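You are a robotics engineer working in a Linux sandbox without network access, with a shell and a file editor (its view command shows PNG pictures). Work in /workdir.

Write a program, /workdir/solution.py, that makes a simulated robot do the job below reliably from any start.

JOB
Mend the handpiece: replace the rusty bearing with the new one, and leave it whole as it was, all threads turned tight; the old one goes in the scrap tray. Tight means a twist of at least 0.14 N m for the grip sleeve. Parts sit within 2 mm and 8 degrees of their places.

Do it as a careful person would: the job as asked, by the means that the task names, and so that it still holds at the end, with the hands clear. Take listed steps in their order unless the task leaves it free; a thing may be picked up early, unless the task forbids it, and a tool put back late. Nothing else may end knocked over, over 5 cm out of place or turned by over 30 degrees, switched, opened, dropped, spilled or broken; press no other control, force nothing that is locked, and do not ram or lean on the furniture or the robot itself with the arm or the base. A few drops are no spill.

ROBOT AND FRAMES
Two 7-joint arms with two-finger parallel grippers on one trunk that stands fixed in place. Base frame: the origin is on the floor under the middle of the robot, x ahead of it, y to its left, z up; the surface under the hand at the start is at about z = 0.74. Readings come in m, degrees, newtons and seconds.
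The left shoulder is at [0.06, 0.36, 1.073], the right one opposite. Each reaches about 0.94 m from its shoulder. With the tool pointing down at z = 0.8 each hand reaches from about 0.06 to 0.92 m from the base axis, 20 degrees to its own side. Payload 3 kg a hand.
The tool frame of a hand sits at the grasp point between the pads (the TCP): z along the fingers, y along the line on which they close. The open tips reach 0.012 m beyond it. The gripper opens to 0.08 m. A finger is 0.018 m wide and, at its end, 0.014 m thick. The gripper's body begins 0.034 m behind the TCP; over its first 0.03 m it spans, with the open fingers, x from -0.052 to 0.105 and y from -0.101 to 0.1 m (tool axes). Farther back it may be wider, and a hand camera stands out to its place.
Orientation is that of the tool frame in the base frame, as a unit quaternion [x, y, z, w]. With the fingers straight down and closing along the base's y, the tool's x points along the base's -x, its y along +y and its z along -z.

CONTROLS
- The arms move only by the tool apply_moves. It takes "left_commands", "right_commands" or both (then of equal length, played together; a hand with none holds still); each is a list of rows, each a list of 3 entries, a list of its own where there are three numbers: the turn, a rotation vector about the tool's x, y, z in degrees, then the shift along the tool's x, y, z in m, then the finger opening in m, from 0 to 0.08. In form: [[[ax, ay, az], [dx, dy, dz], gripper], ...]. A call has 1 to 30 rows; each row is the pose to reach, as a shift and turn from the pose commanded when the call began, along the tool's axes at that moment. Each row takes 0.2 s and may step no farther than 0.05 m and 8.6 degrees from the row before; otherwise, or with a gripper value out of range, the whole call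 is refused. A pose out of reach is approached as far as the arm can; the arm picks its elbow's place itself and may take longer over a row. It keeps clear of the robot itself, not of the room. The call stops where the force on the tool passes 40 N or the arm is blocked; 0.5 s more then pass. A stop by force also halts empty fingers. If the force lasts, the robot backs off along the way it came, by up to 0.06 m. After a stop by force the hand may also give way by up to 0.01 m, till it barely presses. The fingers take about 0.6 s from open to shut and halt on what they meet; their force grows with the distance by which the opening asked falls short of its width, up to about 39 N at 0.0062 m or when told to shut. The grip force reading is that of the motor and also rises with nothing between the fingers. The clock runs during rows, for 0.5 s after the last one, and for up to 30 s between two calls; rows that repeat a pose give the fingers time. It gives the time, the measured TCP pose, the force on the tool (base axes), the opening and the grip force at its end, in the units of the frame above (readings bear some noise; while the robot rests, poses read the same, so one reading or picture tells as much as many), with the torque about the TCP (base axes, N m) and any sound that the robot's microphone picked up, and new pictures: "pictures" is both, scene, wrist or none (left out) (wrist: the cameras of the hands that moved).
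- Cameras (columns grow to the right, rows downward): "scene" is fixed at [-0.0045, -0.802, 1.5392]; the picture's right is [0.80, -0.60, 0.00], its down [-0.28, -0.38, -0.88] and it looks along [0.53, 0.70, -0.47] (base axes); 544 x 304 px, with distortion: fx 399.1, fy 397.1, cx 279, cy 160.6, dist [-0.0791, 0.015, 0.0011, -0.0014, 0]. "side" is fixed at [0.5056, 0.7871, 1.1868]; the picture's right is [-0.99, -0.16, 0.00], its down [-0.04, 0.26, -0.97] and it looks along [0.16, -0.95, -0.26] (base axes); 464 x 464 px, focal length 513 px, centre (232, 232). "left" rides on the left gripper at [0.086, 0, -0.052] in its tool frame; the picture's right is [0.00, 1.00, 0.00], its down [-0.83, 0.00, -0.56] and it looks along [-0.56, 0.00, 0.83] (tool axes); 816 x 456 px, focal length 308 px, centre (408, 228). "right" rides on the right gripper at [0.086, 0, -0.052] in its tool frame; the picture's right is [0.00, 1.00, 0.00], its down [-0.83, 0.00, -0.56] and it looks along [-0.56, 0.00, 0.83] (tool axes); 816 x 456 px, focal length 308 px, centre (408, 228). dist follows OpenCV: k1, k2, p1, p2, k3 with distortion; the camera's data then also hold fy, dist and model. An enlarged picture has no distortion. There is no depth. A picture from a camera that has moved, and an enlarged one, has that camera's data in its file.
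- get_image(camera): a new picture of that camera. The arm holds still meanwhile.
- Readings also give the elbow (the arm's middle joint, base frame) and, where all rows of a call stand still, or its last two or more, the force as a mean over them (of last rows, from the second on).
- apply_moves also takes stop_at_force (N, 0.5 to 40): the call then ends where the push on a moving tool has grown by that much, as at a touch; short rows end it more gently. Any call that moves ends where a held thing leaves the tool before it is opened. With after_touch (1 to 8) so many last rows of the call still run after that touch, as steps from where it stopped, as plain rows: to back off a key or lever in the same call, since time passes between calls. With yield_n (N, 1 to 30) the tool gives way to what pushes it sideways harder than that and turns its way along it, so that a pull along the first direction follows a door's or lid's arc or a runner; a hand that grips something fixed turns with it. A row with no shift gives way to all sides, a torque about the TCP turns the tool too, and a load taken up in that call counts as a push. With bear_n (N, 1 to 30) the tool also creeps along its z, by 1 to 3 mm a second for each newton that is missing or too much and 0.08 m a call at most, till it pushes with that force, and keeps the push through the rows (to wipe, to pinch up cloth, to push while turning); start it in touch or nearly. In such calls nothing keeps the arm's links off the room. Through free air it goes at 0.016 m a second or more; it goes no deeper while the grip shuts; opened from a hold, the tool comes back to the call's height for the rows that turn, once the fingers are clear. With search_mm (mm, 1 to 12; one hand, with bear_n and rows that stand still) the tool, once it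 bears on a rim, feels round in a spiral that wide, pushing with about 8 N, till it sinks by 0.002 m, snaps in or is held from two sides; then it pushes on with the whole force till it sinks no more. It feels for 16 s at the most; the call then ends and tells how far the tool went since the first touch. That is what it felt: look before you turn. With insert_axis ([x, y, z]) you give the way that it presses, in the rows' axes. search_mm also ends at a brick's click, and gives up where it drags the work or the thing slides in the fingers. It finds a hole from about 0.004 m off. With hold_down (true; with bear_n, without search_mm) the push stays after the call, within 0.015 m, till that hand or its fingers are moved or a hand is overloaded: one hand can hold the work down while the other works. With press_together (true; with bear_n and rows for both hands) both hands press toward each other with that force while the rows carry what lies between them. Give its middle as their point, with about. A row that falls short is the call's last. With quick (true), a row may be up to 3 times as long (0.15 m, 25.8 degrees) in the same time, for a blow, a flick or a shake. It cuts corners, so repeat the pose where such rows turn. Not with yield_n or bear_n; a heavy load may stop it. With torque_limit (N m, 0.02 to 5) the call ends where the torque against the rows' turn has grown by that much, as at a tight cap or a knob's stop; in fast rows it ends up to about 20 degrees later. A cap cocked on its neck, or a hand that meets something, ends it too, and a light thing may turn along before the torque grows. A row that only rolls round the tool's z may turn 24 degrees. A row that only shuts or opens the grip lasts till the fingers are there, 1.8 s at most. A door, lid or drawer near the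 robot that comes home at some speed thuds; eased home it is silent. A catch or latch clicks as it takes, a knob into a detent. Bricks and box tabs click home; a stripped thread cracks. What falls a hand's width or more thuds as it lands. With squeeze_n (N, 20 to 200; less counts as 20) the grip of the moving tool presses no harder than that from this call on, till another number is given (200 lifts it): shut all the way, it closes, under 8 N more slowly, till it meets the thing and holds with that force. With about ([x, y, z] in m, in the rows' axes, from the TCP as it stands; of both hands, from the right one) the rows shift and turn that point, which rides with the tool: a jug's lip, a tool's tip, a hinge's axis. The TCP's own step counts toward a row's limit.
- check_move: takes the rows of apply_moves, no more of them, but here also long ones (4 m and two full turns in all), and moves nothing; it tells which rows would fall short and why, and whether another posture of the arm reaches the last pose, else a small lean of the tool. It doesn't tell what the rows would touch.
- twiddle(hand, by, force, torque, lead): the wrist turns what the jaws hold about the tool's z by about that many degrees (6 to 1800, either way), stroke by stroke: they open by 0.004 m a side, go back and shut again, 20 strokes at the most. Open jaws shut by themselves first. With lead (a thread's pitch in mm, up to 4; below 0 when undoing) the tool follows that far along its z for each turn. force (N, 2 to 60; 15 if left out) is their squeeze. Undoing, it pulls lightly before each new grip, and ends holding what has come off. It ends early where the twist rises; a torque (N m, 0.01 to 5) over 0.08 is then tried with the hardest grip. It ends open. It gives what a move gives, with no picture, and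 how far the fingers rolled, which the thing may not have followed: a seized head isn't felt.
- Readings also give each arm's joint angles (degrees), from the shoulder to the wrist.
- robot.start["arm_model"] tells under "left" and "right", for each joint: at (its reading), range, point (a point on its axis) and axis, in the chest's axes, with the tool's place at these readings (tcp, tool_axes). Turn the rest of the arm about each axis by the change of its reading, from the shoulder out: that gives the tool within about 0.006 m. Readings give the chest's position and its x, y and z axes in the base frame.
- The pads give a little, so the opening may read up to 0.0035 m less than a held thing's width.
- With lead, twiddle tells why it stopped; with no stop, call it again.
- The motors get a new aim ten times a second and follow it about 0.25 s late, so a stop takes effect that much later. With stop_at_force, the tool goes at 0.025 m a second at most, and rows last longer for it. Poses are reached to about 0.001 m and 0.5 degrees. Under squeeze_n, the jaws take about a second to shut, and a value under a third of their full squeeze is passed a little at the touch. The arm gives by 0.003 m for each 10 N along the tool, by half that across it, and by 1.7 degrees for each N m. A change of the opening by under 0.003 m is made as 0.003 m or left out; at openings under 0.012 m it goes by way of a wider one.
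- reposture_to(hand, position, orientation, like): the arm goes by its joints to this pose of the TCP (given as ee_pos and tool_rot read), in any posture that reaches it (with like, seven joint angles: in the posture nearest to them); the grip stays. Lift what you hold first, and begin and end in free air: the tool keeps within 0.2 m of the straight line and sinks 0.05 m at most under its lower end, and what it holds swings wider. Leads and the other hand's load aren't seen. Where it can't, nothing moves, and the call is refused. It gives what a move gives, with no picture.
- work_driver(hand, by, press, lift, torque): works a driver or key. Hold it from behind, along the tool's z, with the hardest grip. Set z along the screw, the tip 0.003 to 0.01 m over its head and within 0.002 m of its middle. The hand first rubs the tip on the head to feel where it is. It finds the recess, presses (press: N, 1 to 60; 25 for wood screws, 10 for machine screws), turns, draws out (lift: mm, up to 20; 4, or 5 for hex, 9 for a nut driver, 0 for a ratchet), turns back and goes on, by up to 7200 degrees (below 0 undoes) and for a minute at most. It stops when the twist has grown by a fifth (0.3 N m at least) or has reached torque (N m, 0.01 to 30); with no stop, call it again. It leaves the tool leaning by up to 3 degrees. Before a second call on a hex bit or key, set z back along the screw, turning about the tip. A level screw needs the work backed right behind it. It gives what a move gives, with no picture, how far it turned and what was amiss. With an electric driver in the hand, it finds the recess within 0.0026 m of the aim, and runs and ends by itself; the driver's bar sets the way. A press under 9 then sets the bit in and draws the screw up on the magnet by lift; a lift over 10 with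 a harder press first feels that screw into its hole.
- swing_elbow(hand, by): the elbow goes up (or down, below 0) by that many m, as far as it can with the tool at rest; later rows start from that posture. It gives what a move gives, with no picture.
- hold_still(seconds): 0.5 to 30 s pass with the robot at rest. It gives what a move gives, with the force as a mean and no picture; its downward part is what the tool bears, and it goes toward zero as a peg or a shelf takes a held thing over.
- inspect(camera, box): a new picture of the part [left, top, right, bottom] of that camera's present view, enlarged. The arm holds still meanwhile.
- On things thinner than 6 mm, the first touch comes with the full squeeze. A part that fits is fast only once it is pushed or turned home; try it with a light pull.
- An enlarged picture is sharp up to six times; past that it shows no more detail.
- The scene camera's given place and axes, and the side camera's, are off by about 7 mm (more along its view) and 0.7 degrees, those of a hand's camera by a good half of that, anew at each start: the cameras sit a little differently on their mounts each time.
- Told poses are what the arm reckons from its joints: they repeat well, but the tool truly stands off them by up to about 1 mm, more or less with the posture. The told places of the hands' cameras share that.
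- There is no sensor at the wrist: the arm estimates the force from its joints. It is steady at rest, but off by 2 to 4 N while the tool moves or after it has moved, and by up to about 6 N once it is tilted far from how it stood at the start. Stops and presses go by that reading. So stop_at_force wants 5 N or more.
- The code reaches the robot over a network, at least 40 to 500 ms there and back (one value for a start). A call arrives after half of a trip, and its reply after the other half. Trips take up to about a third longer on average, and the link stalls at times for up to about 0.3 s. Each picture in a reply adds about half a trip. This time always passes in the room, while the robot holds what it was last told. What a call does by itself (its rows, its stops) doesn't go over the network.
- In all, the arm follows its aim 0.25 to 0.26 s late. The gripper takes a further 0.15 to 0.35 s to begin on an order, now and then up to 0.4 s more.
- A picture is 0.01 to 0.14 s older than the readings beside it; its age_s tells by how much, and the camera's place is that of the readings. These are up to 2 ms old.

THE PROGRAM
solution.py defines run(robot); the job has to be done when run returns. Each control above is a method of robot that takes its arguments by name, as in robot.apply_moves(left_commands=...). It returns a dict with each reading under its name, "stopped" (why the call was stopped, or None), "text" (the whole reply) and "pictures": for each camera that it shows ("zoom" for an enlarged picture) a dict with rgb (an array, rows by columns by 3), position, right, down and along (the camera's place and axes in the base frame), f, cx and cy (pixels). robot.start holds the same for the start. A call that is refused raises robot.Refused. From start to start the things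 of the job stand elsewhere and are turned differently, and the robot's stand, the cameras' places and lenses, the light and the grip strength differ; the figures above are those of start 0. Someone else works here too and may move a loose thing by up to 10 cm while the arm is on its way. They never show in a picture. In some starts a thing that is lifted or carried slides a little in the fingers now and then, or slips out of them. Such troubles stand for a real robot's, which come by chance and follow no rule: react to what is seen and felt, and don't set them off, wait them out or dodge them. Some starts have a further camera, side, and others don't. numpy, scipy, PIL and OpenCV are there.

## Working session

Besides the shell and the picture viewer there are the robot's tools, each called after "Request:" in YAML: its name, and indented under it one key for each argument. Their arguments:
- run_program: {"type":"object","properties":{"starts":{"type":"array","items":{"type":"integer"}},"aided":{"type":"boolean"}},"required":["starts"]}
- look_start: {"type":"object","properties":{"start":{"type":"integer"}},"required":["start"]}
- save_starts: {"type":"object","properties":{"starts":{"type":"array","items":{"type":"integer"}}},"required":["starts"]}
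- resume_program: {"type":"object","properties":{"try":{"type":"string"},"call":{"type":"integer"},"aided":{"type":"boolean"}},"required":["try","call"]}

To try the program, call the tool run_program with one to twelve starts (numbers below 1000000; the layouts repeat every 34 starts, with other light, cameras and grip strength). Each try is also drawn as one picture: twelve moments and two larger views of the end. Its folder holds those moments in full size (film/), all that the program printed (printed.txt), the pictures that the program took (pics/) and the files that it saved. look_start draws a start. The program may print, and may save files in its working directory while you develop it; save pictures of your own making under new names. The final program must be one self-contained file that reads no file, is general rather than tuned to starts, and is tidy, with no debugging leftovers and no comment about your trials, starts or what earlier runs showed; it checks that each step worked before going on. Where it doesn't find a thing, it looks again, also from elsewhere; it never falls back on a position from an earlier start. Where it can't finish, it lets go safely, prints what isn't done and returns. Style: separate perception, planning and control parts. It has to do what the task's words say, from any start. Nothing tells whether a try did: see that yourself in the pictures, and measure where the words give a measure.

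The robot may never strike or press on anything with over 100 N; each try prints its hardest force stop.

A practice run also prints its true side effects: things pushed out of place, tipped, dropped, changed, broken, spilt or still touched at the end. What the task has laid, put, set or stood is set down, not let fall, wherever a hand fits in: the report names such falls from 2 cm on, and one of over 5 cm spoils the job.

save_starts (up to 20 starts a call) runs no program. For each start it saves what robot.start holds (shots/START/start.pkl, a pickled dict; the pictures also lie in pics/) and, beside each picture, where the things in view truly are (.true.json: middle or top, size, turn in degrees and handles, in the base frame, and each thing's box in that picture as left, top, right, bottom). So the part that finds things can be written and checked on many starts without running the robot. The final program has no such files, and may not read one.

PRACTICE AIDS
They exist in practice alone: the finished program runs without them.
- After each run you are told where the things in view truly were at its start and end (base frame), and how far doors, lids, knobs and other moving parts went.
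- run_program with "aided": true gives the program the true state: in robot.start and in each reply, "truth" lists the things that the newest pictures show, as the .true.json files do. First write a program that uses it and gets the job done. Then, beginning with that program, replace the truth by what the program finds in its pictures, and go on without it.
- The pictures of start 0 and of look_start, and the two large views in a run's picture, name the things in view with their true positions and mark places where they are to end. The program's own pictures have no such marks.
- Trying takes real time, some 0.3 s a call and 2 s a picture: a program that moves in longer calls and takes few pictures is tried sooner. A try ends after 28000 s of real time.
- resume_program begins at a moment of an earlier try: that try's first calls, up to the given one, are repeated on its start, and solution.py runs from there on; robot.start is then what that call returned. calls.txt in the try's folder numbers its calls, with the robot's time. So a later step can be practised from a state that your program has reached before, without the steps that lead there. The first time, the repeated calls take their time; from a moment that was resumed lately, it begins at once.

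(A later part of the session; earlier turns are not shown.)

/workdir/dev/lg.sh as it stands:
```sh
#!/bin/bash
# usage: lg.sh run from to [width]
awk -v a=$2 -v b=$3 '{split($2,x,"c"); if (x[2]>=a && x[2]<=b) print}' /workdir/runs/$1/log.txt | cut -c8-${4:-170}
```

```bash
cd /workdir && dev/lg.sh 044_start91 1376 1425 150 | grep -E "DROP|!|strays|identify|fit o.*sup 0.[5-9]|stands" | head -14; echo; dev/lg.sh 044_start91 853 1140 140 | grep -E "DROP|TROUBLE|identify.*True|choose_grasp|check_hold|spot_on|nudge" | head -48
```

```text
c1377       fit o434 front bearing sup 0.86 seen 0.78 at [0.6123 0.1351 0.7648] lean 0.1 err [ 0.3 -0.9 -0.2] tilt 0
c1378    ! ['heard: thud']
c1378  TEST DROP front bearing row 9/10 [0.6706 0.086  0.9473]
c1406       strays o438 ['[0.563 0.053] 15x4', '[ 0.747 -0.174] 38x5']
c1410        fit o439 front bearing sup 0.57 seen 1.00 at [0.5617 0.0619 0.7475] lean 90.7 err [238.5 -60.    0.5] tilt 90
c1410        stands_out 0.23
c1410      identify front bearing False at [0.563  0.0526 0.74  ]
c1415        fit o441 front bearing sup 0.62 seen 1.00 at [ 0.7403 -0.1924  0.7474] lean 88.6 err [ 411.3 -315.4    0.5] tilt 90
c1415        fit o443 front bearing sup 0.61 seen 1.00 at [ 0.7407 -0.194   0.7515] lean 88.0 err [ 411.7 -316.9    4.6] tilt 90
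c1415        fit o444 front bearing sup 0.57 seen 1.00 at [ 0.7344 -0.1932  0.7515] lean 89.3 err [ 411.4 -316.2    4.6] tilt 90
c1415        stands_out 0.78
c1419        stands_out 0.44
c1419      identify front bearing True at [ 0.7469 -0.1742  0.74  ]

c854     check_hold  foot [ 0.  -0.1 13.6] tilt 0.0 w 0.0104
c855  TEST DROP spring row 11/12 [0.6646 0.0547 0.9462]
c878      identify spring True at [0.5954 0.0702 0.74  ]
c879     choose_grasp spring az 144 tilt -0 p [0.5946 0.0705 0.752 ] skew 43 shift 0 off 0 hold 90 left room 8.2
c890     check_hold  foot [-5.1  0.   6.1] tilt 89.7 w 0.0137
c892     spot_on_table  az 76 tilt -0 p [ 0.539  -0.0218  0.752 ]
c894     check_hold  foot [-5.1  0.   6.1] tilt 89.7 w 0.0137
c907     choose_grasp spring az 1 tilt 48 p [ 0.5396 -0.0186  0.7547] skew 0 shift 0 off 0 hold -42 left room 31.0
c920    TROUBLE in grip : the fingers did not close on the spring
c970      identify spring True at [ 0.667 -0.141  0.744]
c970     choose_grasp spring None
c970   > nudge spring
c970   TROUBLE in pick_up : the spring cannot be got at
c980      identify spring True at [ 0.5396 -0.0229  0.74  ]
c981     choose_grasp spring az 22 tilt 48 p [ 0.5377 -0.0237  0.7548] skew 0 shift 0 off 0 hold -41 left room 53.2
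c995     check_hold  foot [-0.6 -0.1 10.1] tilt -42.6 w 0.0104
c997     spot_on_table  az -14 tilt -27 p [ 0.5439 -0.0233  0.7548]
c1001     check_hold  foot [-0.6 -0.5 10.1] tilt -42.3 w 0.0104
c1014     choose_grasp spring az 16 tilt 0 p [ 0.5479 -0.0287  0.7533] skew 0 shift 0 off 0 hold 0 left room 20.3
c1022     choose_grasp spring az -1 tilt 48 p [ 0.5473 -0.0286  0.7547] skew 0 shift 0 off 0 hold -42 left room 22.5
c1028     check_hold  foot [-2.8 -0.1 10. ] tilt -42.1 w 0.0104
c1030     spot_on_table  az -4 tilt -27 p [ 0.5459 -0.0225  0.7548]
c1034     check_hold  foot [-2.7 -0.1 10.1] tilt -42.1 w 0.0104
c1047     choose_grasp spring az -2 tilt 48 p [ 0.5506 -0.0202  0.7547] skew 0 shift 0 off 0 hold -42 left room 20.2
c1058     check_hold  foot [-1.7 -0.4 11. ] tilt -43.3 w 0.0104
c1060     spot_on_table  az -4 tilt -27 p [ 0.5454 -0.0228  0.7548]
c1064     check_hold  foot [-1.7 -0.8 11. ] tilt -43.2 w 0.0104
c1077     choose_grasp spring az -2 tilt 48 p [ 0.5497 -0.0245  0.7547] skew 0 shift 0 off 0 hold -42 left room 20.0
c1088     check_hold  foot [-1.8 -0.4 10.9] tilt -42.8 w 0.0104
c1090     spot_on_table  az -4 tilt -27 p [ 0.5455 -0.0228  0.7548]
c1094     check_hold  foot [-1.8 -0.  11.1] tilt -42.7 w 0.0104
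c1107     choose_grasp spring az -4 tilt 48 p [ 0.549  -0.0223  0.7547] skew 0 shift 0 off 0 hold -42 left room 18.7
c1118     check_hold  foot [-2.  -0.4 10.7] tilt -43.5 w 0.0104
c1120     spot_on_table  az -4 tilt -27 p [ 0.5456 -0.0228  0.7548]
c1124     check_hold  foot [-2.  -0.  10.7] tilt -43.4 w 0.0104
c1136  TROUBLE in fit : no good hold is to be had on the spring
```

```bash
cd /workdir && wc -l dev/src/*.py && cat dev/build.sh && cat dev/x2.py && ls runs | tail -5
```

```text
   120 dev/src/00_head.py
   155 dev/src/10_shapes.py
    84 dev/src/15_parts.py
   204 dev/src/20_fit.py
   137 dev/src/25_table.py
   154 dev/src/28_locate.py
   530 dev/src/40_plan.py
   230 dev/src/50_control.py
   710 dev/src/60_job.py
  2324 total
#!/bin/bash
cd /workdir/dev
if [ "$1" = final ]; then cat src/*.py > ../solution.py; else cat src/*.py debug.py $1 > ../solution.py; fi
python3 -c "import ast;ast.parse(open('/workdir/solution.py').read())"; wc -l ../solution.py
_D.drop_p = 0.3; _D.salt = 2
044_start87
044_start88
044_start89
044_start90
044_start91
```

```bash
cd /workdir && cat dev/src/60_job.py
```

```text
# ======================================================================================
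# The job: finding things
# ======================================================================================

CLEAR_SUPPORT = 0.72    # a fit with less support than this is checked against other poses
LOOKOUT_SHIFTS = ((0, 0.2, 0), (0, -0.2, 0), (-0.2, 0, 0))
SWING = 40              # how far a bearing is wrung to either side with the fingers upright
RING_SWING = 24         # and with the fingers tilted
RING_TILT = 34.0        # this takes the palm past the end of the spindle


def needed(found, complaint):
    if found is None:
        raise Trouble(complaint)
    return found


class Scout:
    """Moves the cameras about to find out where things are."""

    def __init__(self, robot):
        self.arms = [Arm(robot, side) for side in ('left', 'right')]
        self.worker = self.arm = None       # the arm that works at the handpiece, and the one now in use
        self.bench = self.axis = None
        self.post = None                    # the worker's upright stance over the spindle
        self.liked_roll = 0                 # differs from attempt to attempt, to come at things from other sides
        self.mounted = {part: part.seat for part in STACK}      # the height of each part that is on the handpiece
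        self.height_bias = {}               # how much too high each shape looks there

    # Bringing the arms into place

    def retire(self, arm):
        rest = np.array([0.35, 0.45 * arm.limb.sign, 1.2])
        arm.travel(Stance(rest, arm.limb.azimuth_at(rest, 0)))

    def other(self, arm):
        return self.arms[arm is self.arms[0]]

    def use(self, arm):
        """Make an arm the one in use, with the other out of its way."""
        if arm is not self.arm:
            self.retire(self.other(arm))
            self.arm = arm

    def use_for_looking(self, place):
        """Stay with the arm in use if it holds something or is near enough to a place, else take the nearer one."""
        if self.arm is None or (self.arm.hold is None and norm(self.arm.limb.shoulder - place) > 0.92):
            self.use(min(self.arms, key=lambda arm: norm(arm.limb.shoulder - place)))

    def first_in_reach(self, arm, ranked, sweep=lambda stance: [stance]):
        """The first of some ranked stances that an arm can take, or None."""
        for stance in islice(ranked, 60):
            self.use(arm)
            if arm.can_reach(*sweep(stance)):
                return stance
        return None

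    def stance_at_handpiece(self, z, tilt, swing=0):
        """A stance of the worker over the spindle from which it can swing to both sides, or None."""
        def sweep(stance):
            return [stance.swung(angle, self.axis) for angle in sorted({0, -swing, swing}, key=abs)]

        limb = self.worker.limb
        candidates = stances_over(limb, at_height(self.axis, z), [tilt], self.liked_roll, swing)
        ranked = rank_stances(limb, candidates, SLEEVE.opening, self.bench.obstacles(handpiece=False), sweep=sweep)
        return self.first_in_reach(self.worker, ranked, sweep)

    def look_around(self, place):
        """Pictures from high over a place, or from as near to it as the arm gets."""
        self.use_for_looking(place)
        lookout, views = self.arm.limb.nearest_over(place, 0.68, 1.12), []
        for roll in (90, 0, -90, -180):
            self.arm.travel(Stance(lookout, self.arm.limb.azimuth_at(lookout, roll)))
            self.arm.check_mount()
            views.append(self.arm.look())
        return views

    def hover_to_see(self, place, turn=0):
        """Bring a camera within good sight of a place on the table, with nothing in between."""
        self.use_for_looking(place)
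        limb, aside, obstacles = self.arm.limb, (place - self.axis)[:2], self.bench.obstacles()
        roll = limb.roll_for(place, heading(aside)) if norm(aside) < 0.09 else self.liked_roll
        roll += np.copysign(turn, -45 - roll)
        candidates = sorted(stances_over(limb, limb.nearest_over(place, 0.75, LOOKING_Z), [0], roll),
                            key=lambda stance: is_hidden(place, stance, obstacles))
        self.arm.travel(next(rank_stances(limb, candidates, self.arm.opening, obstacles), candidates[0].at_height(1.05)))

    # The larger things

    def seek(self, name, test, size, views, centre):
        """Find a flat thing in the pictures, adding some from other places until it is found."""
        for shift in (None, *LOOKOUT_SHIFTS):
            if shift:
                views += self.look_around(centre + shift)
            pose = find_rectangle(views, centre, 0.5, test, size)
            if pose is not None:
                return pose
        raise DeadEnd(f'the {name} is nowhere to be seen')

    def survey(self):
        views = [arm.view_of(arm.first_picture) for arm in self.arms]
        plate = self.seek('fixture', is_blue, PLATE_SIZE, views, np.array([0.7, 0, TABLE_Z]))
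        self.worker = min(self.arms, key=lambda arm: norm(arm.limb.shoulder - plate.p))
        self.use(self.worker)
        views += self.look_around(plate.p)
        tray = self.seek('tray', is_red, TRAY_SIZE, views, plate.p)
        block = self.seek('bur block', is_wood, BLOCK_SIZE, views, plate.p)
        self.axis = self.find_axis(plate.p)
        self.bench = Bench(Pose(at_height(self.axis, TABLE_Z), plate.R), find_card(views, plate.p), tray, block,
                           TopView(views, plate.p, 0.36, 3 * MM), self.mounted)
        self.post = needed(self.stance_at_handpiece(LOWEST_TCP_OVER_SPINDLE, 0, SWING + 5),
                           'there is no room for the hand at the handpiece')
        if not self.search(NEW_BEARING, plate.p, views):
            raise DeadEnd('the new bearing is nowhere to be seen')

    def find_axis(self, near):
        """Place the spindle by the nose cone, seen from three sides."""
        self.use(self.worker)
        arm, cone, views = self.arm, Pose(at_height(near, CONE.seat)), []
        for roll in (-170, -85, 0):
            arm.travel(Stance(at_height(cone.p, 0.95), arm.limb.azimuth_at(cone.p, roll)))
            view = arm.zoom(cone.place(CONE.shape.middle), 0.065)
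            fit = locate_resting(CONE, view, cone, 0.012)
            if fit.support > CONE.sure:
                cone = fit.pose
                views.append(view)
        if len(views) < 2:
            raise Trouble('the handpiece cannot be made out on its fixture')
        return at_height(cone.p + refine_shape(CONE.shape, views, cone, [0.002] * 3, [0, 0, 0]).pose.p, 0) / 2

    def find_tray(self):
        self.hover_to_see(self.bench.tray.p)
        self.bench.tray = self.seek('tray', is_red, TRAY_SIZE, [self.arm.look()], self.bench.tray.p)

    def find_block(self):
        self.hover_to_see(self.bench.block.p)
        self.bench.block = self.seek('bur block', is_wood, BLOCK_SIZE, [self.arm.look()], self.bench.block.p)

    # The parts

    def sees_on_spindle(self, part, highest, sure):
        """Look for a part from its seat up to a height, from three sides if need be, and note where it is."""
        self.use(self.worker)
        self.arm.set_jaws(part.opening)
        lowest, top = part.seat - 0.003, highest + part.shape.length
        for turn in (0, SWING, -SWING):
            self.arm.travel(self.post.swung(turn, self.axis).at_height(max(top + 0.018, SPINDLE_TOP + 0.013)))
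            view = self.arm.zoom(at_height(self.axis, (lowest + top) / 2), part.width + 0.8 * (top - lowest))
            fit = locate_on_axis(part, view, self.axis, lowest, highest)
            if fit.support > sure:
                self.mounted[part] = fit.pose.p[2] - self.height_bias.get(part.shape, 0.0)
                return True
        return False

    def grounded(self, part, view, fit):
        """A fit, made anew with either end foremost if the part cannot rest at the height that it took for granted."""
        poses = [self.bench.settled(part, fit.pose.swung(turned(turn * UP), fit.pose.place(part.shape.middle)))
                 for turn in (0, 180)]
        if norm(anchor(part, poses[0]) - anchor(part, fit.pose)) < 0.0015:
            return fit
        return max((locate_resting(part, view, pose, 0.008) for pose in poses), key=lambda fit: fit.support)

    def sees_resting(self, part, guess, reach):
        """Look for a part that rests about as guessed, and note where it is."""
        middle = guess.place(part.shape.middle)
        view = self.arm.zoom(middle, part.field(reach))
        fit = self.grounded(part, view, locate_resting(part, view, guess, reach))
        if fit.support < CLEAR_SUPPORT and not (part is BUR and guess.is_upright):
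            view = self.arm.zoom(middle, part.field(0.018))
            level = self.bench.level_under(at_height(middle, part.shape.lowest(guess)))
            other = self.grounded(part, view, locate_in_any_pose(part, view, at_height(middle, level), 0.018))
            if other.support > fit.support + 0.08 and self.may_be(part, view, other):
                fit = other
        if fit.support > part.sure:
            self.bench.loose[part] = self.bench.settled(part, fit.pose)
        return fit.support > part.sure

    def may_be(self, part, view, fit):
        """Whether a fit is likely to be of a certain part, and not of another thing."""
        middle = fit.pose.place(part.shape.middle)
        taken = any(norm(pose.place(other.shape.middle) - middle) < 0.008
                    for other, pose in self.bench.loose.items() if other is not part)
        return not taken and fit.support > part.sure and resembles(part, view, fit.pose)

    def strays(self, views, centre, reach):
        """What the pictures show on the table besides the things whose places are known."""
        hold = self.arm.hold
        held = [part_points(hold.part, self.arm.pose @ hold.pose)] if hold else []
        return find_strays(views, self.bench.bodies() + held, centre, reach)

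    def places_to_search(self, part, near, views):
        """Places where a part may be, each with its reach.  More pictures are taken as they are needed."""
        def odd_places(pictures, centre, reach):
            return [(patch.pose.p, 0.006 + min(max(patch.length, part.shape.length) / 2, 0.023))
                    for patch in self.strays(pictures, centre, reach)[:6]]

        if views:
            yield from odd_places(views, near, 0.35)
        self.hover_to_see(near)
        yield from odd_places([self.arm.look()], near, 0.15)
        yield from odd_places(self.look_around(near), near, 0.35)
        yield from ((place, 0.018) for place in self.bench.nooks(near))
        for centre in self.bench.plate.p + LOOKOUT_SHIFTS:
            yield from odd_places(self.look_around(centre), centre, 0.4)

    def identify(self, part, place, reach):
        """Whether a part is near a place, in any pose; it has to be seen there from two sides."""
        self.hover_to_see(place)
        view = self.arm.zoom(place + part.shape.radius * UP, part.field(reach))
        fit = self.grounded(part, view, locate_in_any_pose(part, view, place, reach))
        if not self.may_be(part, view, fit):
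            return False
        self.hover_to_see(fit.pose.place(part.shape.middle), turn=70)
        return self.sees_resting(part, fit.pose, 0.008)

    def search(self, part, near, views=()):
        """Whether a part is found on the table, in the tray, on the block or on the fixture."""
        places = self.places_to_search(part, at_height(near, TABLE_Z), views)
        return any(self.identify(part, place, reach) for place, reach in places)

    def find(self, part, near):
        """Find out where a part is that was last known near a place."""
        def on_spindle():
            return self.sees_on_spindle(part, max(part.mouth, SPINDLE_TOP) + 0.002, part.sure)

        at_handpiece = self.mounted.pop(part, None) or norm((near - self.axis)[:2]) < 0.03
        self.bench.loose.pop(part, None)
        if at_handpiece and on_spindle():
            return
        if part is BUR:
            self.find_block()
            if self.sees_resting(BUR, self.bench.bur_in_block(), 0.006):
                return
        if not (self.search(part, near) or on_spindle()):
            raise DeadEnd(f'the {part.name} is nowhere to be seen')

    def check_hold(self):
        """See how the part now sits in the fingers."""
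        arm, part = self.arm, self.arm.hold.part
        if not arm.is_loaded:
            raise Trouble(f'the {part.name} is no longer in the fingers')
        if arm.hold.askew:
            return arm.hold
        middle = (arm.pose @ arm.hold.pose).place(part.shape.middle)
        found, support = locate_in_fingers(arm.zoom(middle, part.field(0.004)), arm.hold)
        if support < CLEAR_SUPPORT or part is BUR:
            view = arm.zoom(middle - 0.005 * UP, part.field(0.012))
            slid, better = locate_in_fingers(view, arm.hold, slid=True)
            if better > support + 0.06:
                found, support = slid, better
            if support < CLEAR_SUPPORT - 0.15 and part is not BUR:      # the bur looks alike at many tilts
                swung, better = locate_in_fingers(view, arm.hold, slid=True, turn=48)
                if better > CLEAR_SUPPORT:
                    found, support = swung, better
        if support < 0.35:
            raise Trouble(f'the {part.name} cannot be made out in the fingers')
        arm.hold = found
        return found


# ======================================================================================
# The job: taking and putting
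# ======================================================================================

class Handler(Scout):
    """Takes parts from the table, and puts them there, in the tray or in the bur block."""

    def grip(self, stance, opening, hold):
        """Shut the fingers in a stance, so as to get an expected hold."""
        arm, part = self.arm, hold.part
        arm.set_jaws(opening)
        arm.settle(stance, 0.0005)
        arm.set_jaws(0.0)
        narrowest, widest = (min(part.width, part.shape.length), opening - 0.005) if hold.askew else (part.width,) * 2
        if not narrowest - 0.0045 < arm.width < widest + 0.001:
            arm.set_jaws(opening)
            raise Trouble(f'the fingers did not close on the {part.name}')
        arm.hold = hold

    def let_go(self):
        arm = self.arm
        arm.relax()
        hold, arm.hold = arm.hold, None
        arm.set_jaws(min(arm.width + 0.012, 0.08) if hold.askew else hold.part.opening)

    def carrying_to(self, azimuth, foot):
        """The stance in which the held part stands upright with its foot at a place."""
        hold = self.arm.hold
        return Stance(foot, azimuth, hold.tilt).bringing(hold.foot, foot)

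    def glance(self, place):
        """What has come to be near a place since the table was surveyed."""
        return self.strays([self.arm.look()], at_height(place, TABLE_Z), 0.13)
< truncated lines 296-384 >
..._table(taker, strays) or self.spot_on_table(taker),
                                  f'there is no room to set the {arm.hold.part.name} down')
            arm.travel(hovering(stance, arm.hold))
            tilt, seen = placing_tilt(self.check_hold()), self.glance(spot)
            strays += seen
            in_the_way = seen and arm.limb.clearance(stance, arm.hold.part.opening,
                                                     self.bench.obstacles(strays=seen)) < AMPLE_CLEARANCE
            if abs(tilt - stance.tilt) < 4 and not in_the_way:
                break
        self.land(stance, spot)

    def lay_in_tray(self):
        """Lay the held part in the tray.  Returns False if the arm in use cannot get there."""
        self.find_tray()
        arm = self.arm
        stance = self.first_in_reach(arm, tray_landings(self.bench, arm.limb, arm.hold, self.liked_roll))
        if stance:
            spot = at_height(stance.pose.place(arm.hold.pose.place(arm.hold.part.shape.middle)), TRAY_FLOOR)
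            arm.travel(hovering(stance, arm.hold))
            self.check_hold()
            self.land(stance, spot)
        return stance is not None

    def stance_at_block(self, tilts):
        limb, place = self.worker.limb, self.bench.bur_in_block().place(BUR.grip * UP)
        candidates = stances_over(limb, place, tilts, self.liked_roll)
        return self.first_in_reach(self.worker, rank_stances(limb, candidates, BUR.opening, self.bench.obstacles()))

    def stow_bur(self):
        """Stand the held bur in the middle hole of its block.  Returns False if it does not get in there."""
        arm = self.arm
        if arm is not self.worker or not arm.hold.is_sound:
            return False
        self.find_block()
        stance = self.stance_at_block([arm.hold.tilt])
        if stance is None:
            return False
        hole = self.bench.block.place(HOLE_PLACES[1])
        arm.travel(self.carrying_to(stance.azimuth, hole + 0.02 * UP))
        self.check_hold()
        fit = locate_holes(arm.zoom(hole, 0.05), self.bench.block)
        if fit.support < 0.45:
            return False
        self.bench.block = fit.pose
        hole = aim = fit.pose.place(HOLE_PLACES[1])
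        for _ in range(8):
            arm.settle(self.carrying_to(stance.azimuth, aim + 0.003 * UP))
            if arm.feel_down(self.carrying_to(stance.azimuth, aim - 0.004 * UP), 3.5, 0.001):
                break
            view = arm.zoom(hole, 0.04)
            tip = view.tool.place(locate_in_fingers(view, arm.hold)[0].foot)
            rim = locate_holes(view, self.bench.block).pose.place(HOLE_PLACES[1])
            aim = at_height(view.tool.place(arm.hold.foot), hole[2]) + rim - view.on_level(view.project(tip), hole[2])
            arm.move(arm.stance.raised(0.005))
        else:
            return False
        bottom = self.carrying_to(stance.azimuth, aim - HOLE_DEPTH * UP)
        arm.feel_down(bottom, 3.5, 0.003)
        if arm.pose.p[2] > bottom.p[2] + 0.003:
            arm.move(bottom.raised(HOLE_DEPTH + 0.005), speed=0.005)
            return False
        self.let_go()
        self.bench.loose[BUR] = self.bench.bur_in_block()
        self.look_closely(BUR, arm.stance)
        return True

    def put_away(self, part):
        if not (part is BUR and self.stow_bur()):
            self.set_down(self.worker)

    def release(self):
        """Open the hand in use without letting anything fall, and raise it."""
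        arm = self.arm
        if arm.is_loaded and arm.hold.part not in self.mounted:
            stance, _ = needed(self.spot_on_table(arm), f'there is no room to set the {arm.hold.part.name} down')
            arm.travel(hovering(stance, arm.hold))
            arm.feel_down(stance, 3, 0.002)
        if arm.hold:
            self.let_go()
        arm.rise()


# ======================================================================================
# The job: work at the handpiece
# ======================================================================================

TIGHTENING_TORQUE = 0.3
THREAD_PITCH = 1.0      # in mm
ENTRY_SHIFTS = np.array([(0, 0, 0), (0, 0, 0), (1, 0, 0), (-1, 0, 0), (0, 1, 0), (0, -1, 0), (2, 0, 0), (-2, 0, 0)]) * MM


class Fitter(Handler):
    """Takes parts off the handpiece and puts them on."""

    def __init__(self, robot):
        super().__init__(robot)
        self.slack = set()      # the parts that still have to be turned tight or snapped in

    def grip_on_spindle(self, part, lowest=np.inf):
        """Grip a mounted part so that it can be pulled off, or brought down to a height."""
        self.use(self.worker)
        foot = at_height(self.axis, self.mounted[part])
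        stance = self.post.at_height(max(foot[2] + part.grip, LOWEST_TCP_OVER_SPINDLE))
        if is_deep(part, min(foot[2], lowest)):
            stance = needed(self.stance_at_handpiece(foot[2] + 0.013, RING_TILT, RING_SWING),
                            f'there is no room to get at the {part.name}')
            stance = stance.bringing(tip_edge(RING_TILT), foot - 0.002 * UP - MM * towards(stance.azimuth))
        elif part is BUR:
            at_block = self.stance_at_block(TILTS)
            stance = (at_block and self.stance_at_handpiece(stance.p[2], at_block.tilt)) or stance
        self.grip(stance, part.opening, Hold.of(part, stance.pose, Pose(foot)))

    def leave_on_spindle(self, part):
        """Let go of a part on the spindle and see where it is then."""
        height = self.arm.pose.place(self.arm.hold.foot)[2]
        self.let_go()
        if not self.sees_on_spindle(part, max(height, part.seat) + 0.012, 0.3):
            raise Trouble(f'the {part.name} is not seen on the spindle')

    def note_seat(self, part):
        """See how a part looks in its right place, before it is first touched."""
        if part.shape not in self.height_bias:
            self.sees_on_spindle(part, part.seat + 0.012, 0.3)
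            bias = self.mounted[part] - part.seat
            self.height_bias[part.shape] = bias if abs(bias) < 0.002 else 0.0
            self.mounted[part] = part.seat

    def take_off(self, part):
        """Take a part off the handpiece and lift it clear."""
        arm = self.worker
        self.note_seat(part)
        for _ in range(3):
            if is_deep(part, self.mounted[part]):
                self.grip_on_spindle(part)
                arm.wring(arm.stance, self.axis, RING_SWING, arm.aim.p[2] + 0.022, 0.00004)
                self.leave_on_spindle(part)
        if is_deep(part, self.mounted[part]):
            raise Trouble(f'the {part.name} does not come up the spindle')
        self.grip_on_spindle(part)
        self.slack |= {part} & {SLEEVE, CONE, BUR}
        stance = arm.stance
        clear_z = stance.p[2] + max(part.mouth, SPINDLE_TOP) - self.mounted[part] + 0.003
        if part in BEARINGS:
            arm.wring(stance, self.axis, SWING, clear_z, 0.000035)
            for _ in range(3):
                if arm.pose.p[2] < clear_z - 0.002:
                    arm.wring(stance, self.axis, SWING, arm.aim.p[2] + 0.004, 0.000035)
        else:
            if part is SLEEVE:
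                if not arm.twiddle_until('come off', by=-1800, lead=-THREAD_PITCH):
                    raise Trouble('the grip sleeve does not come off its thread')
            arm.move(arm.stance.raised(0.02), speed=0.002, free=False)
        arm.move(arm.stance.at_height(max(clear_z, arm.aim.p[2]) + 0.007), speed=0.008)
        del self.mounted[part]
        self.check_hold()

    def entry_azimuth(self):
        """The azimuth from which the worker can fit the part as it is held now, or None."""
        hold = self.arm.hold
        if self.arm is not self.worker or not hold.is_sound:
            return None
        if abs(hold.tilt) < 3:
            return self.post.azimuth
        part = hold.part
        stance = self.stance_at_handpiece(part.seat + part.grip, hold.tilt, SWING if part in BEARINGS else 0)
        return stance and stance.azimuth

    def fetch(self, part):
        """Bring a part over the spindle with a hold from which it can be fitted.  Returns the hand's azimuth."""
        for _ in range(5):
            if self.arm.hold is None:
                self.pick_up(part, self.worker)
            tilt, azimuth = self.arm.hold.tilt, self.entry_azimuth()
            if azimuth is not None:
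                self.arm.cross_to(self.carrying_to(azimuth, at_height(self.axis, SPINDLE_TOP)))
                if self.check_hold().is_sound and abs(self.arm.hold.tilt - tilt) < 5:
                    return azimuth
            self.set_down(self.worker)
        raise Trouble(f'no good hold is to be had on the {part.name}')

    def enter(self, part, azimuth):
        """Start the held part on the spindle.  Returns whether it went on."""
        arm = self.arm
        for shift in ENTRY_SHIFTS @ turned(azimuth * UP).T:
            mouth = self.carrying_to(azimuth, at_height(self.axis + shift, max(part.mouth, SPINDLE_TOP)))
            arm.settle(mouth.raised(0.006))
            if part in BEARINGS:
                arm.move(mouth.raised(0.001), speed=0.003)
                arm.wring(mouth, self.axis, SWING, mouth.p[2] - 0.009, 0.00002)
                went_on = arm.pose.p[2] < mouth.p[2] - 0.002
            else:
                depth = max(part.mouth, SPINDLE_TOP) - max(min(part.mouth, SPINDLE_TOP) - 0.005, part.seat + 0.006)
                went_on = arm.feel_down(mouth.raised(-depth), 6, 0.002)
            if went_on:
                self.mounted[part] = arm.pose.place(arm.hold.foot)[2]
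                return True
            arm.move(mouth.raised(0.008), speed=0.005)
            if not self.check_hold().is_sound:
                break
        return False

    def drive(self, part):
        """Bring a part that is held on the spindle as near to its seat as this hold allows, and let go."""
        arm = self.arm
        stance = arm.stance
        seated = stance.raised(part.seat - stance.pose.place(arm.hold.foot)[2])
        if part in BEARINGS and stance.tilt > RING_TILT - 5:
            arm.wring(stance, self.axis, RING_SWING, seated.p[2] - 0.008, 0.00003)
        elif part in BEARINGS:
            arm.wring(stance, self.axis, SWING, max(seated.p[2] - 0.007, LOWEST_TCP_OVER_SPINDLE), 0.00003)
        elif part is SLEEVE:
            arm.feel_down(seated, 5, 0.003)
            centred = abs(stance.tilt) < 1.5 and norm((stance.p - self.axis)[:2]) < 0.001
            if centred and arm.twiddle_until('torque asked', by=1800, lead=THREAD_PITCH, torque=TIGHTENING_TORQUE):
                self.slack.discard(part)
        elif part in (CONE, BUR):
            arm.feel_down(seated.raised(-0.005), 32 if part is CONE else 24, 0.002)
            if arm.clicked:
                self.slack.discard(part)
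            elif arm.lag < 3 * arm.GIVE:
                del self.mounted[part]
                arm.hold = replace(arm.hold, askew=True)
                self.set_down(arm)
                raise Trouble(f'the {part.name} has gone down beside its place')
        else:
            arm.feel_down(seated.at_height(max(seated.p[2], LOWEST_TCP_OVER_SPINDLE)), 4, 0.004)
        self.leave_on_spindle(part)

    def is_home(self, part, tolerance):
        return part not in self.slack and self.mounted[part] - part.seat < (0.0025 if part is SPRING else tolerance)


# ======================================================================================
# The job: its steps
# ======================================================================================

LIKED_ROLLS = (0, 0, -60, 60, -120, 0, -60, 60)      # one for each attempt at a step


class Job(Fitter):
    """The steps.  Each goes on from wherever its part is, so that it can be tried again after trouble."""

    def lay_aside(self, part):
        if part in self.mounted:
            self.take_off(part)
        if self.arm.hold:
            self.put_away(part)

    def scrap(self, part):
        if part in self.mounted:
            self.take_off(part)
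        arm = self.worker
        for _ in range(4):
            if self.bench.in_tray(part):
                return
            if self.arm.hold is None:
                self.pick_up(part, arm)
            if not self.lay_in_tray():
                arm = self.other(self.arm)
                self.set_down(arm)
        raise Trouble('the tray cannot be got at')

    def check_scrapped(self, part):
        if self.bench.in_tray(part):
            self.find_tray()
            if not self.sees_resting(part, self.bench.loose[part], 0.012):
                self.find(part, self.bench.tray.p)
        self.scrap(part)

    def fit(self, part):
        if part not in self.mounted:
            if not self.enter(part, self.fetch(part)):
                self.put_away(part)
                raise Trouble(f'the {part.name} does not go onto the spindle')
            self.drive(part)
        for _ in range(3):
            if self.is_home(part, 0.001 if part in BEARINGS else 0.0018):
                return
            self.grip_on_spindle(part, part.seat)
            self.drive(part)
        if not self.is_home(part, 0.0018):
            self.take_off(part)
            raise Trouble(f'the {part.name} does not go home')

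    def recover(self, part):
        """Get the hand into free air, and find out where a part has got to."""
        arm = self.arm
        if arm.is_loaded and part not in self.mounted:
            arm.rise()
            with suppress(Trouble):
                self.check_hold()
                return
        self.release()
        self.find(part, self.bench.loose[part].p if part in self.bench.loose else arm.pose.p)

    def persist(self, step, *part):
        for attempt, self.liked_roll in enumerate(LIKED_ROLLS):
            try:
                if attempt and part:
                    self.recover(*part)
                return step(*part)
            except Trouble as trouble:
                if isinstance(trouble, DeadEnd) or attempt == len(LIKED_ROLLS) - 1:
                    raise

    def run(self):
        steps = [('find the things on the table', self.survey)]
        steps += [(f'take the {part.name} off', self.lay_aside, part) for part in STACK[:0:-1]]
        steps += [('put the rusty bearing in the scrap tray', self.scrap, RUSTY_BEARING)]
        steps += [(f'fit the {part.name}', self.fit, part) for part in (NEW_BEARING, *STACK[1:])]
        steps += [('see that the rusty bearing is in the scrap tray', self.check_scrapped, RUSTY_BEARING)]
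        try:
            while steps:
                self.persist(*steps[0][1:])
                steps.pop(0)
        except Trouble as trouble:
            print(f'Gave up: {trouble}.')
            print('Not done: ' + '; '.join(name for name, *_ in steps) + '.')
        if self.arm is not None:
            with suppress(Trouble):
                self.release()
            with suppress(Trouble):
                self.retire(self.arm)


def run(robot):
    Job(robot).run()
```

```bash
cd /workdir && sed -n 292,390p dev/src/60_job.py
```

```text
    def glance(self, place):
        """What has come to be near a place since the table was surveyed."""
        return self.strays([self.arm.look()], at_height(place, TABLE_Z), 0.13)

    def choose_grasp(self, part, arms, strays=()):
        """The best grasp for a resting part, or None.  Its arm is then the one in use."""
        pose, obstacles = self.bench.loose[part], self.bench.around(part, strays)
        for arm in arms:
            grasp = self.first_in_reach(arm, ways_to_take(arm.limb, part, pose, obstacles, self.liked_roll),
                                        lambda way: [hovering(way.stance, None), way.stance])
            if grasp:
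                return grasp
        return None

    def stance_aside(self, part, stance):
        """A stance for looking at a standing part from about a quarter turn off a given one, or None."""
        candidates = [other for other in stances_over(self.arm.limb, stance.p + 0.03 * UP, TILTS, self.arm.roll)
                      if 60 < abs(other.azimuth - stance.azimuth) < 110]
        return self.first_in_reach(self.arm, rank_stances(self.arm.limb, candidates, part.opening, self.bench.obstacles(part)))

    def look_closely(self, part, stance):
        """Place a resting part from just over a stance, or from other sides.  Returns the plane of its axis as seen."""
        arm, pose = self.arm, self.bench.loose[part]
        for turn in (0, 80, -80):
            ranked = lookouts(arm.limb, part, pose, stance, turn, self.bench.obstacles(part))
            arm.travel(self.first_in_reach(arm, ranked) or overlooking(stance, part_points(part, pose)[:, 2].max()))
            if self.sees_resting(part, pose, 0.006):
                return sight_plane(self.bench.loose[part], arm.pose)
        raise Trouble(f'the {part.name} does not rest where it should')

    def nudge(self, part):
        """Push a resting part out into the open with the shut fingertips, if there is room for that."""
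        arm, pose = self.arm, self.bench.loose[part]
        stroke = self.first_in_reach(arm, nudges(arm.limb, part, pose, self.bench.around(part)), list)
        if stroke and not (part is BUR and pose.is_upright):
            arm.set_jaws(0.0)
            arm.travel(stroke[0].raised(0.025))
            if arm.feel_down(stroke[0], 3, 0.002):
                arm.move(stroke[1], speed=0.003, free=False)
            arm.move(arm.stance.raised(0.025), speed=0.005)
            arm.set_jaws(part.opening)

    def grasp_or_nudge(self, part, *arms):
        """The best grasp for a resting part.  If there is none, the part is pushed aside for the next attempt."""
        grasp = self.choose_grasp(part, arms)
        if grasp is None:
            self.nudge(part)
        return needed(grasp, f'the {part.name} cannot be got at')

    def pick_up(self, part, arm):
        """Take a resting part with an arm or, if that cannot get at it, with the other."""
        grasp = self.grasp_or_nudge(part, arm, self.other(arm))
        arm = self.arm
        arm.set_jaws(grasp.opening)
        arm.travel(hovering(grasp.stance, None))
        strays = self.glance(grasp.stance.p)
        grasp = (strays and self.choose_grasp(part, [arm], strays)) or grasp
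        aside = self.stance_aside(part, grasp.stance) if part is BUR and grasp.pose.is_upright else None
        planes = [self.look_closely(part, lookout) for lookout in (aside, grasp.stance) if lookout]
        if aside and norm(np.cross(*planes)) > 0.5:
            self.bench.loose[part] = set_in_planes(self.bench.loose[part], part.waist, planes)
        grasp = grasp.following(self.bench.loose[part])
        if grasp is None or grasp.room(arm.limb, self.bench.around(part)) < LEAST_CLEARANCE / 2:
            grasp = self.grasp_or_nudge(part, arm)
        self.grip(grasp.stance, grasp.opening, grasp.hold)
        del self.bench.loose[part]
        arm.move(arm.stance.raised(0.025), speed=0.005 if part is BUR else 0.01)
        self.check_hold()

    def spot_on_table(self, taker, strays=()):
        """A stance and a spot for setting the held part down where an arm can take it well, or None."""
        arm = self.arm
        for stance, spot, takes in islice(table_landings(self.bench, arm.limb, taker.limb, arm.hold, self.liked_roll, strays), 80):
            if arm.can_reach(stance) and (taker is not arm or any(map(arm.can_reach, takes))):
                return stance, spot
        return None

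    def land(self, stance, spot):
        """Lower the held part onto a spot by feel, let go, and see that it rests there."""
        arm, part = self.arm, self.arm.hold.part
        stance, resting = placing(arm.hold, spot, stance.azimuth, stance.tilt)
        arm.travel(stance.raised(0.004))
        arm.feel_down(stance.raised(-0.0015), 3)
        self.let_go()
        self.bench.loose[part] = resting
        self.look_closely(part, arm.stance)

    def set_down(self, taker):
        """Put the held part on a bare spot, standing if it can be, where an arm can take it well."""
        arm, strays = self.arm, []
        for _ in range(3):
            stance, spot = needed(self.spot_on_table(taker, strays) or self.spot_on_table(taker),
                                  f'there is no room to set the {arm.hold.part.name} down')
            arm.travel(hovering(stance, arm.hold))
            tilt, seen = placing_tilt(self.check_hold()), self.glance(spot)
            strays += seen
            in_the_way = seen and arm.limb.clearance(stance, arm.hold.part.opening,
                                                     self.bench.obstacles(strays=seen)) < AMPLE_CLEARANCE
```

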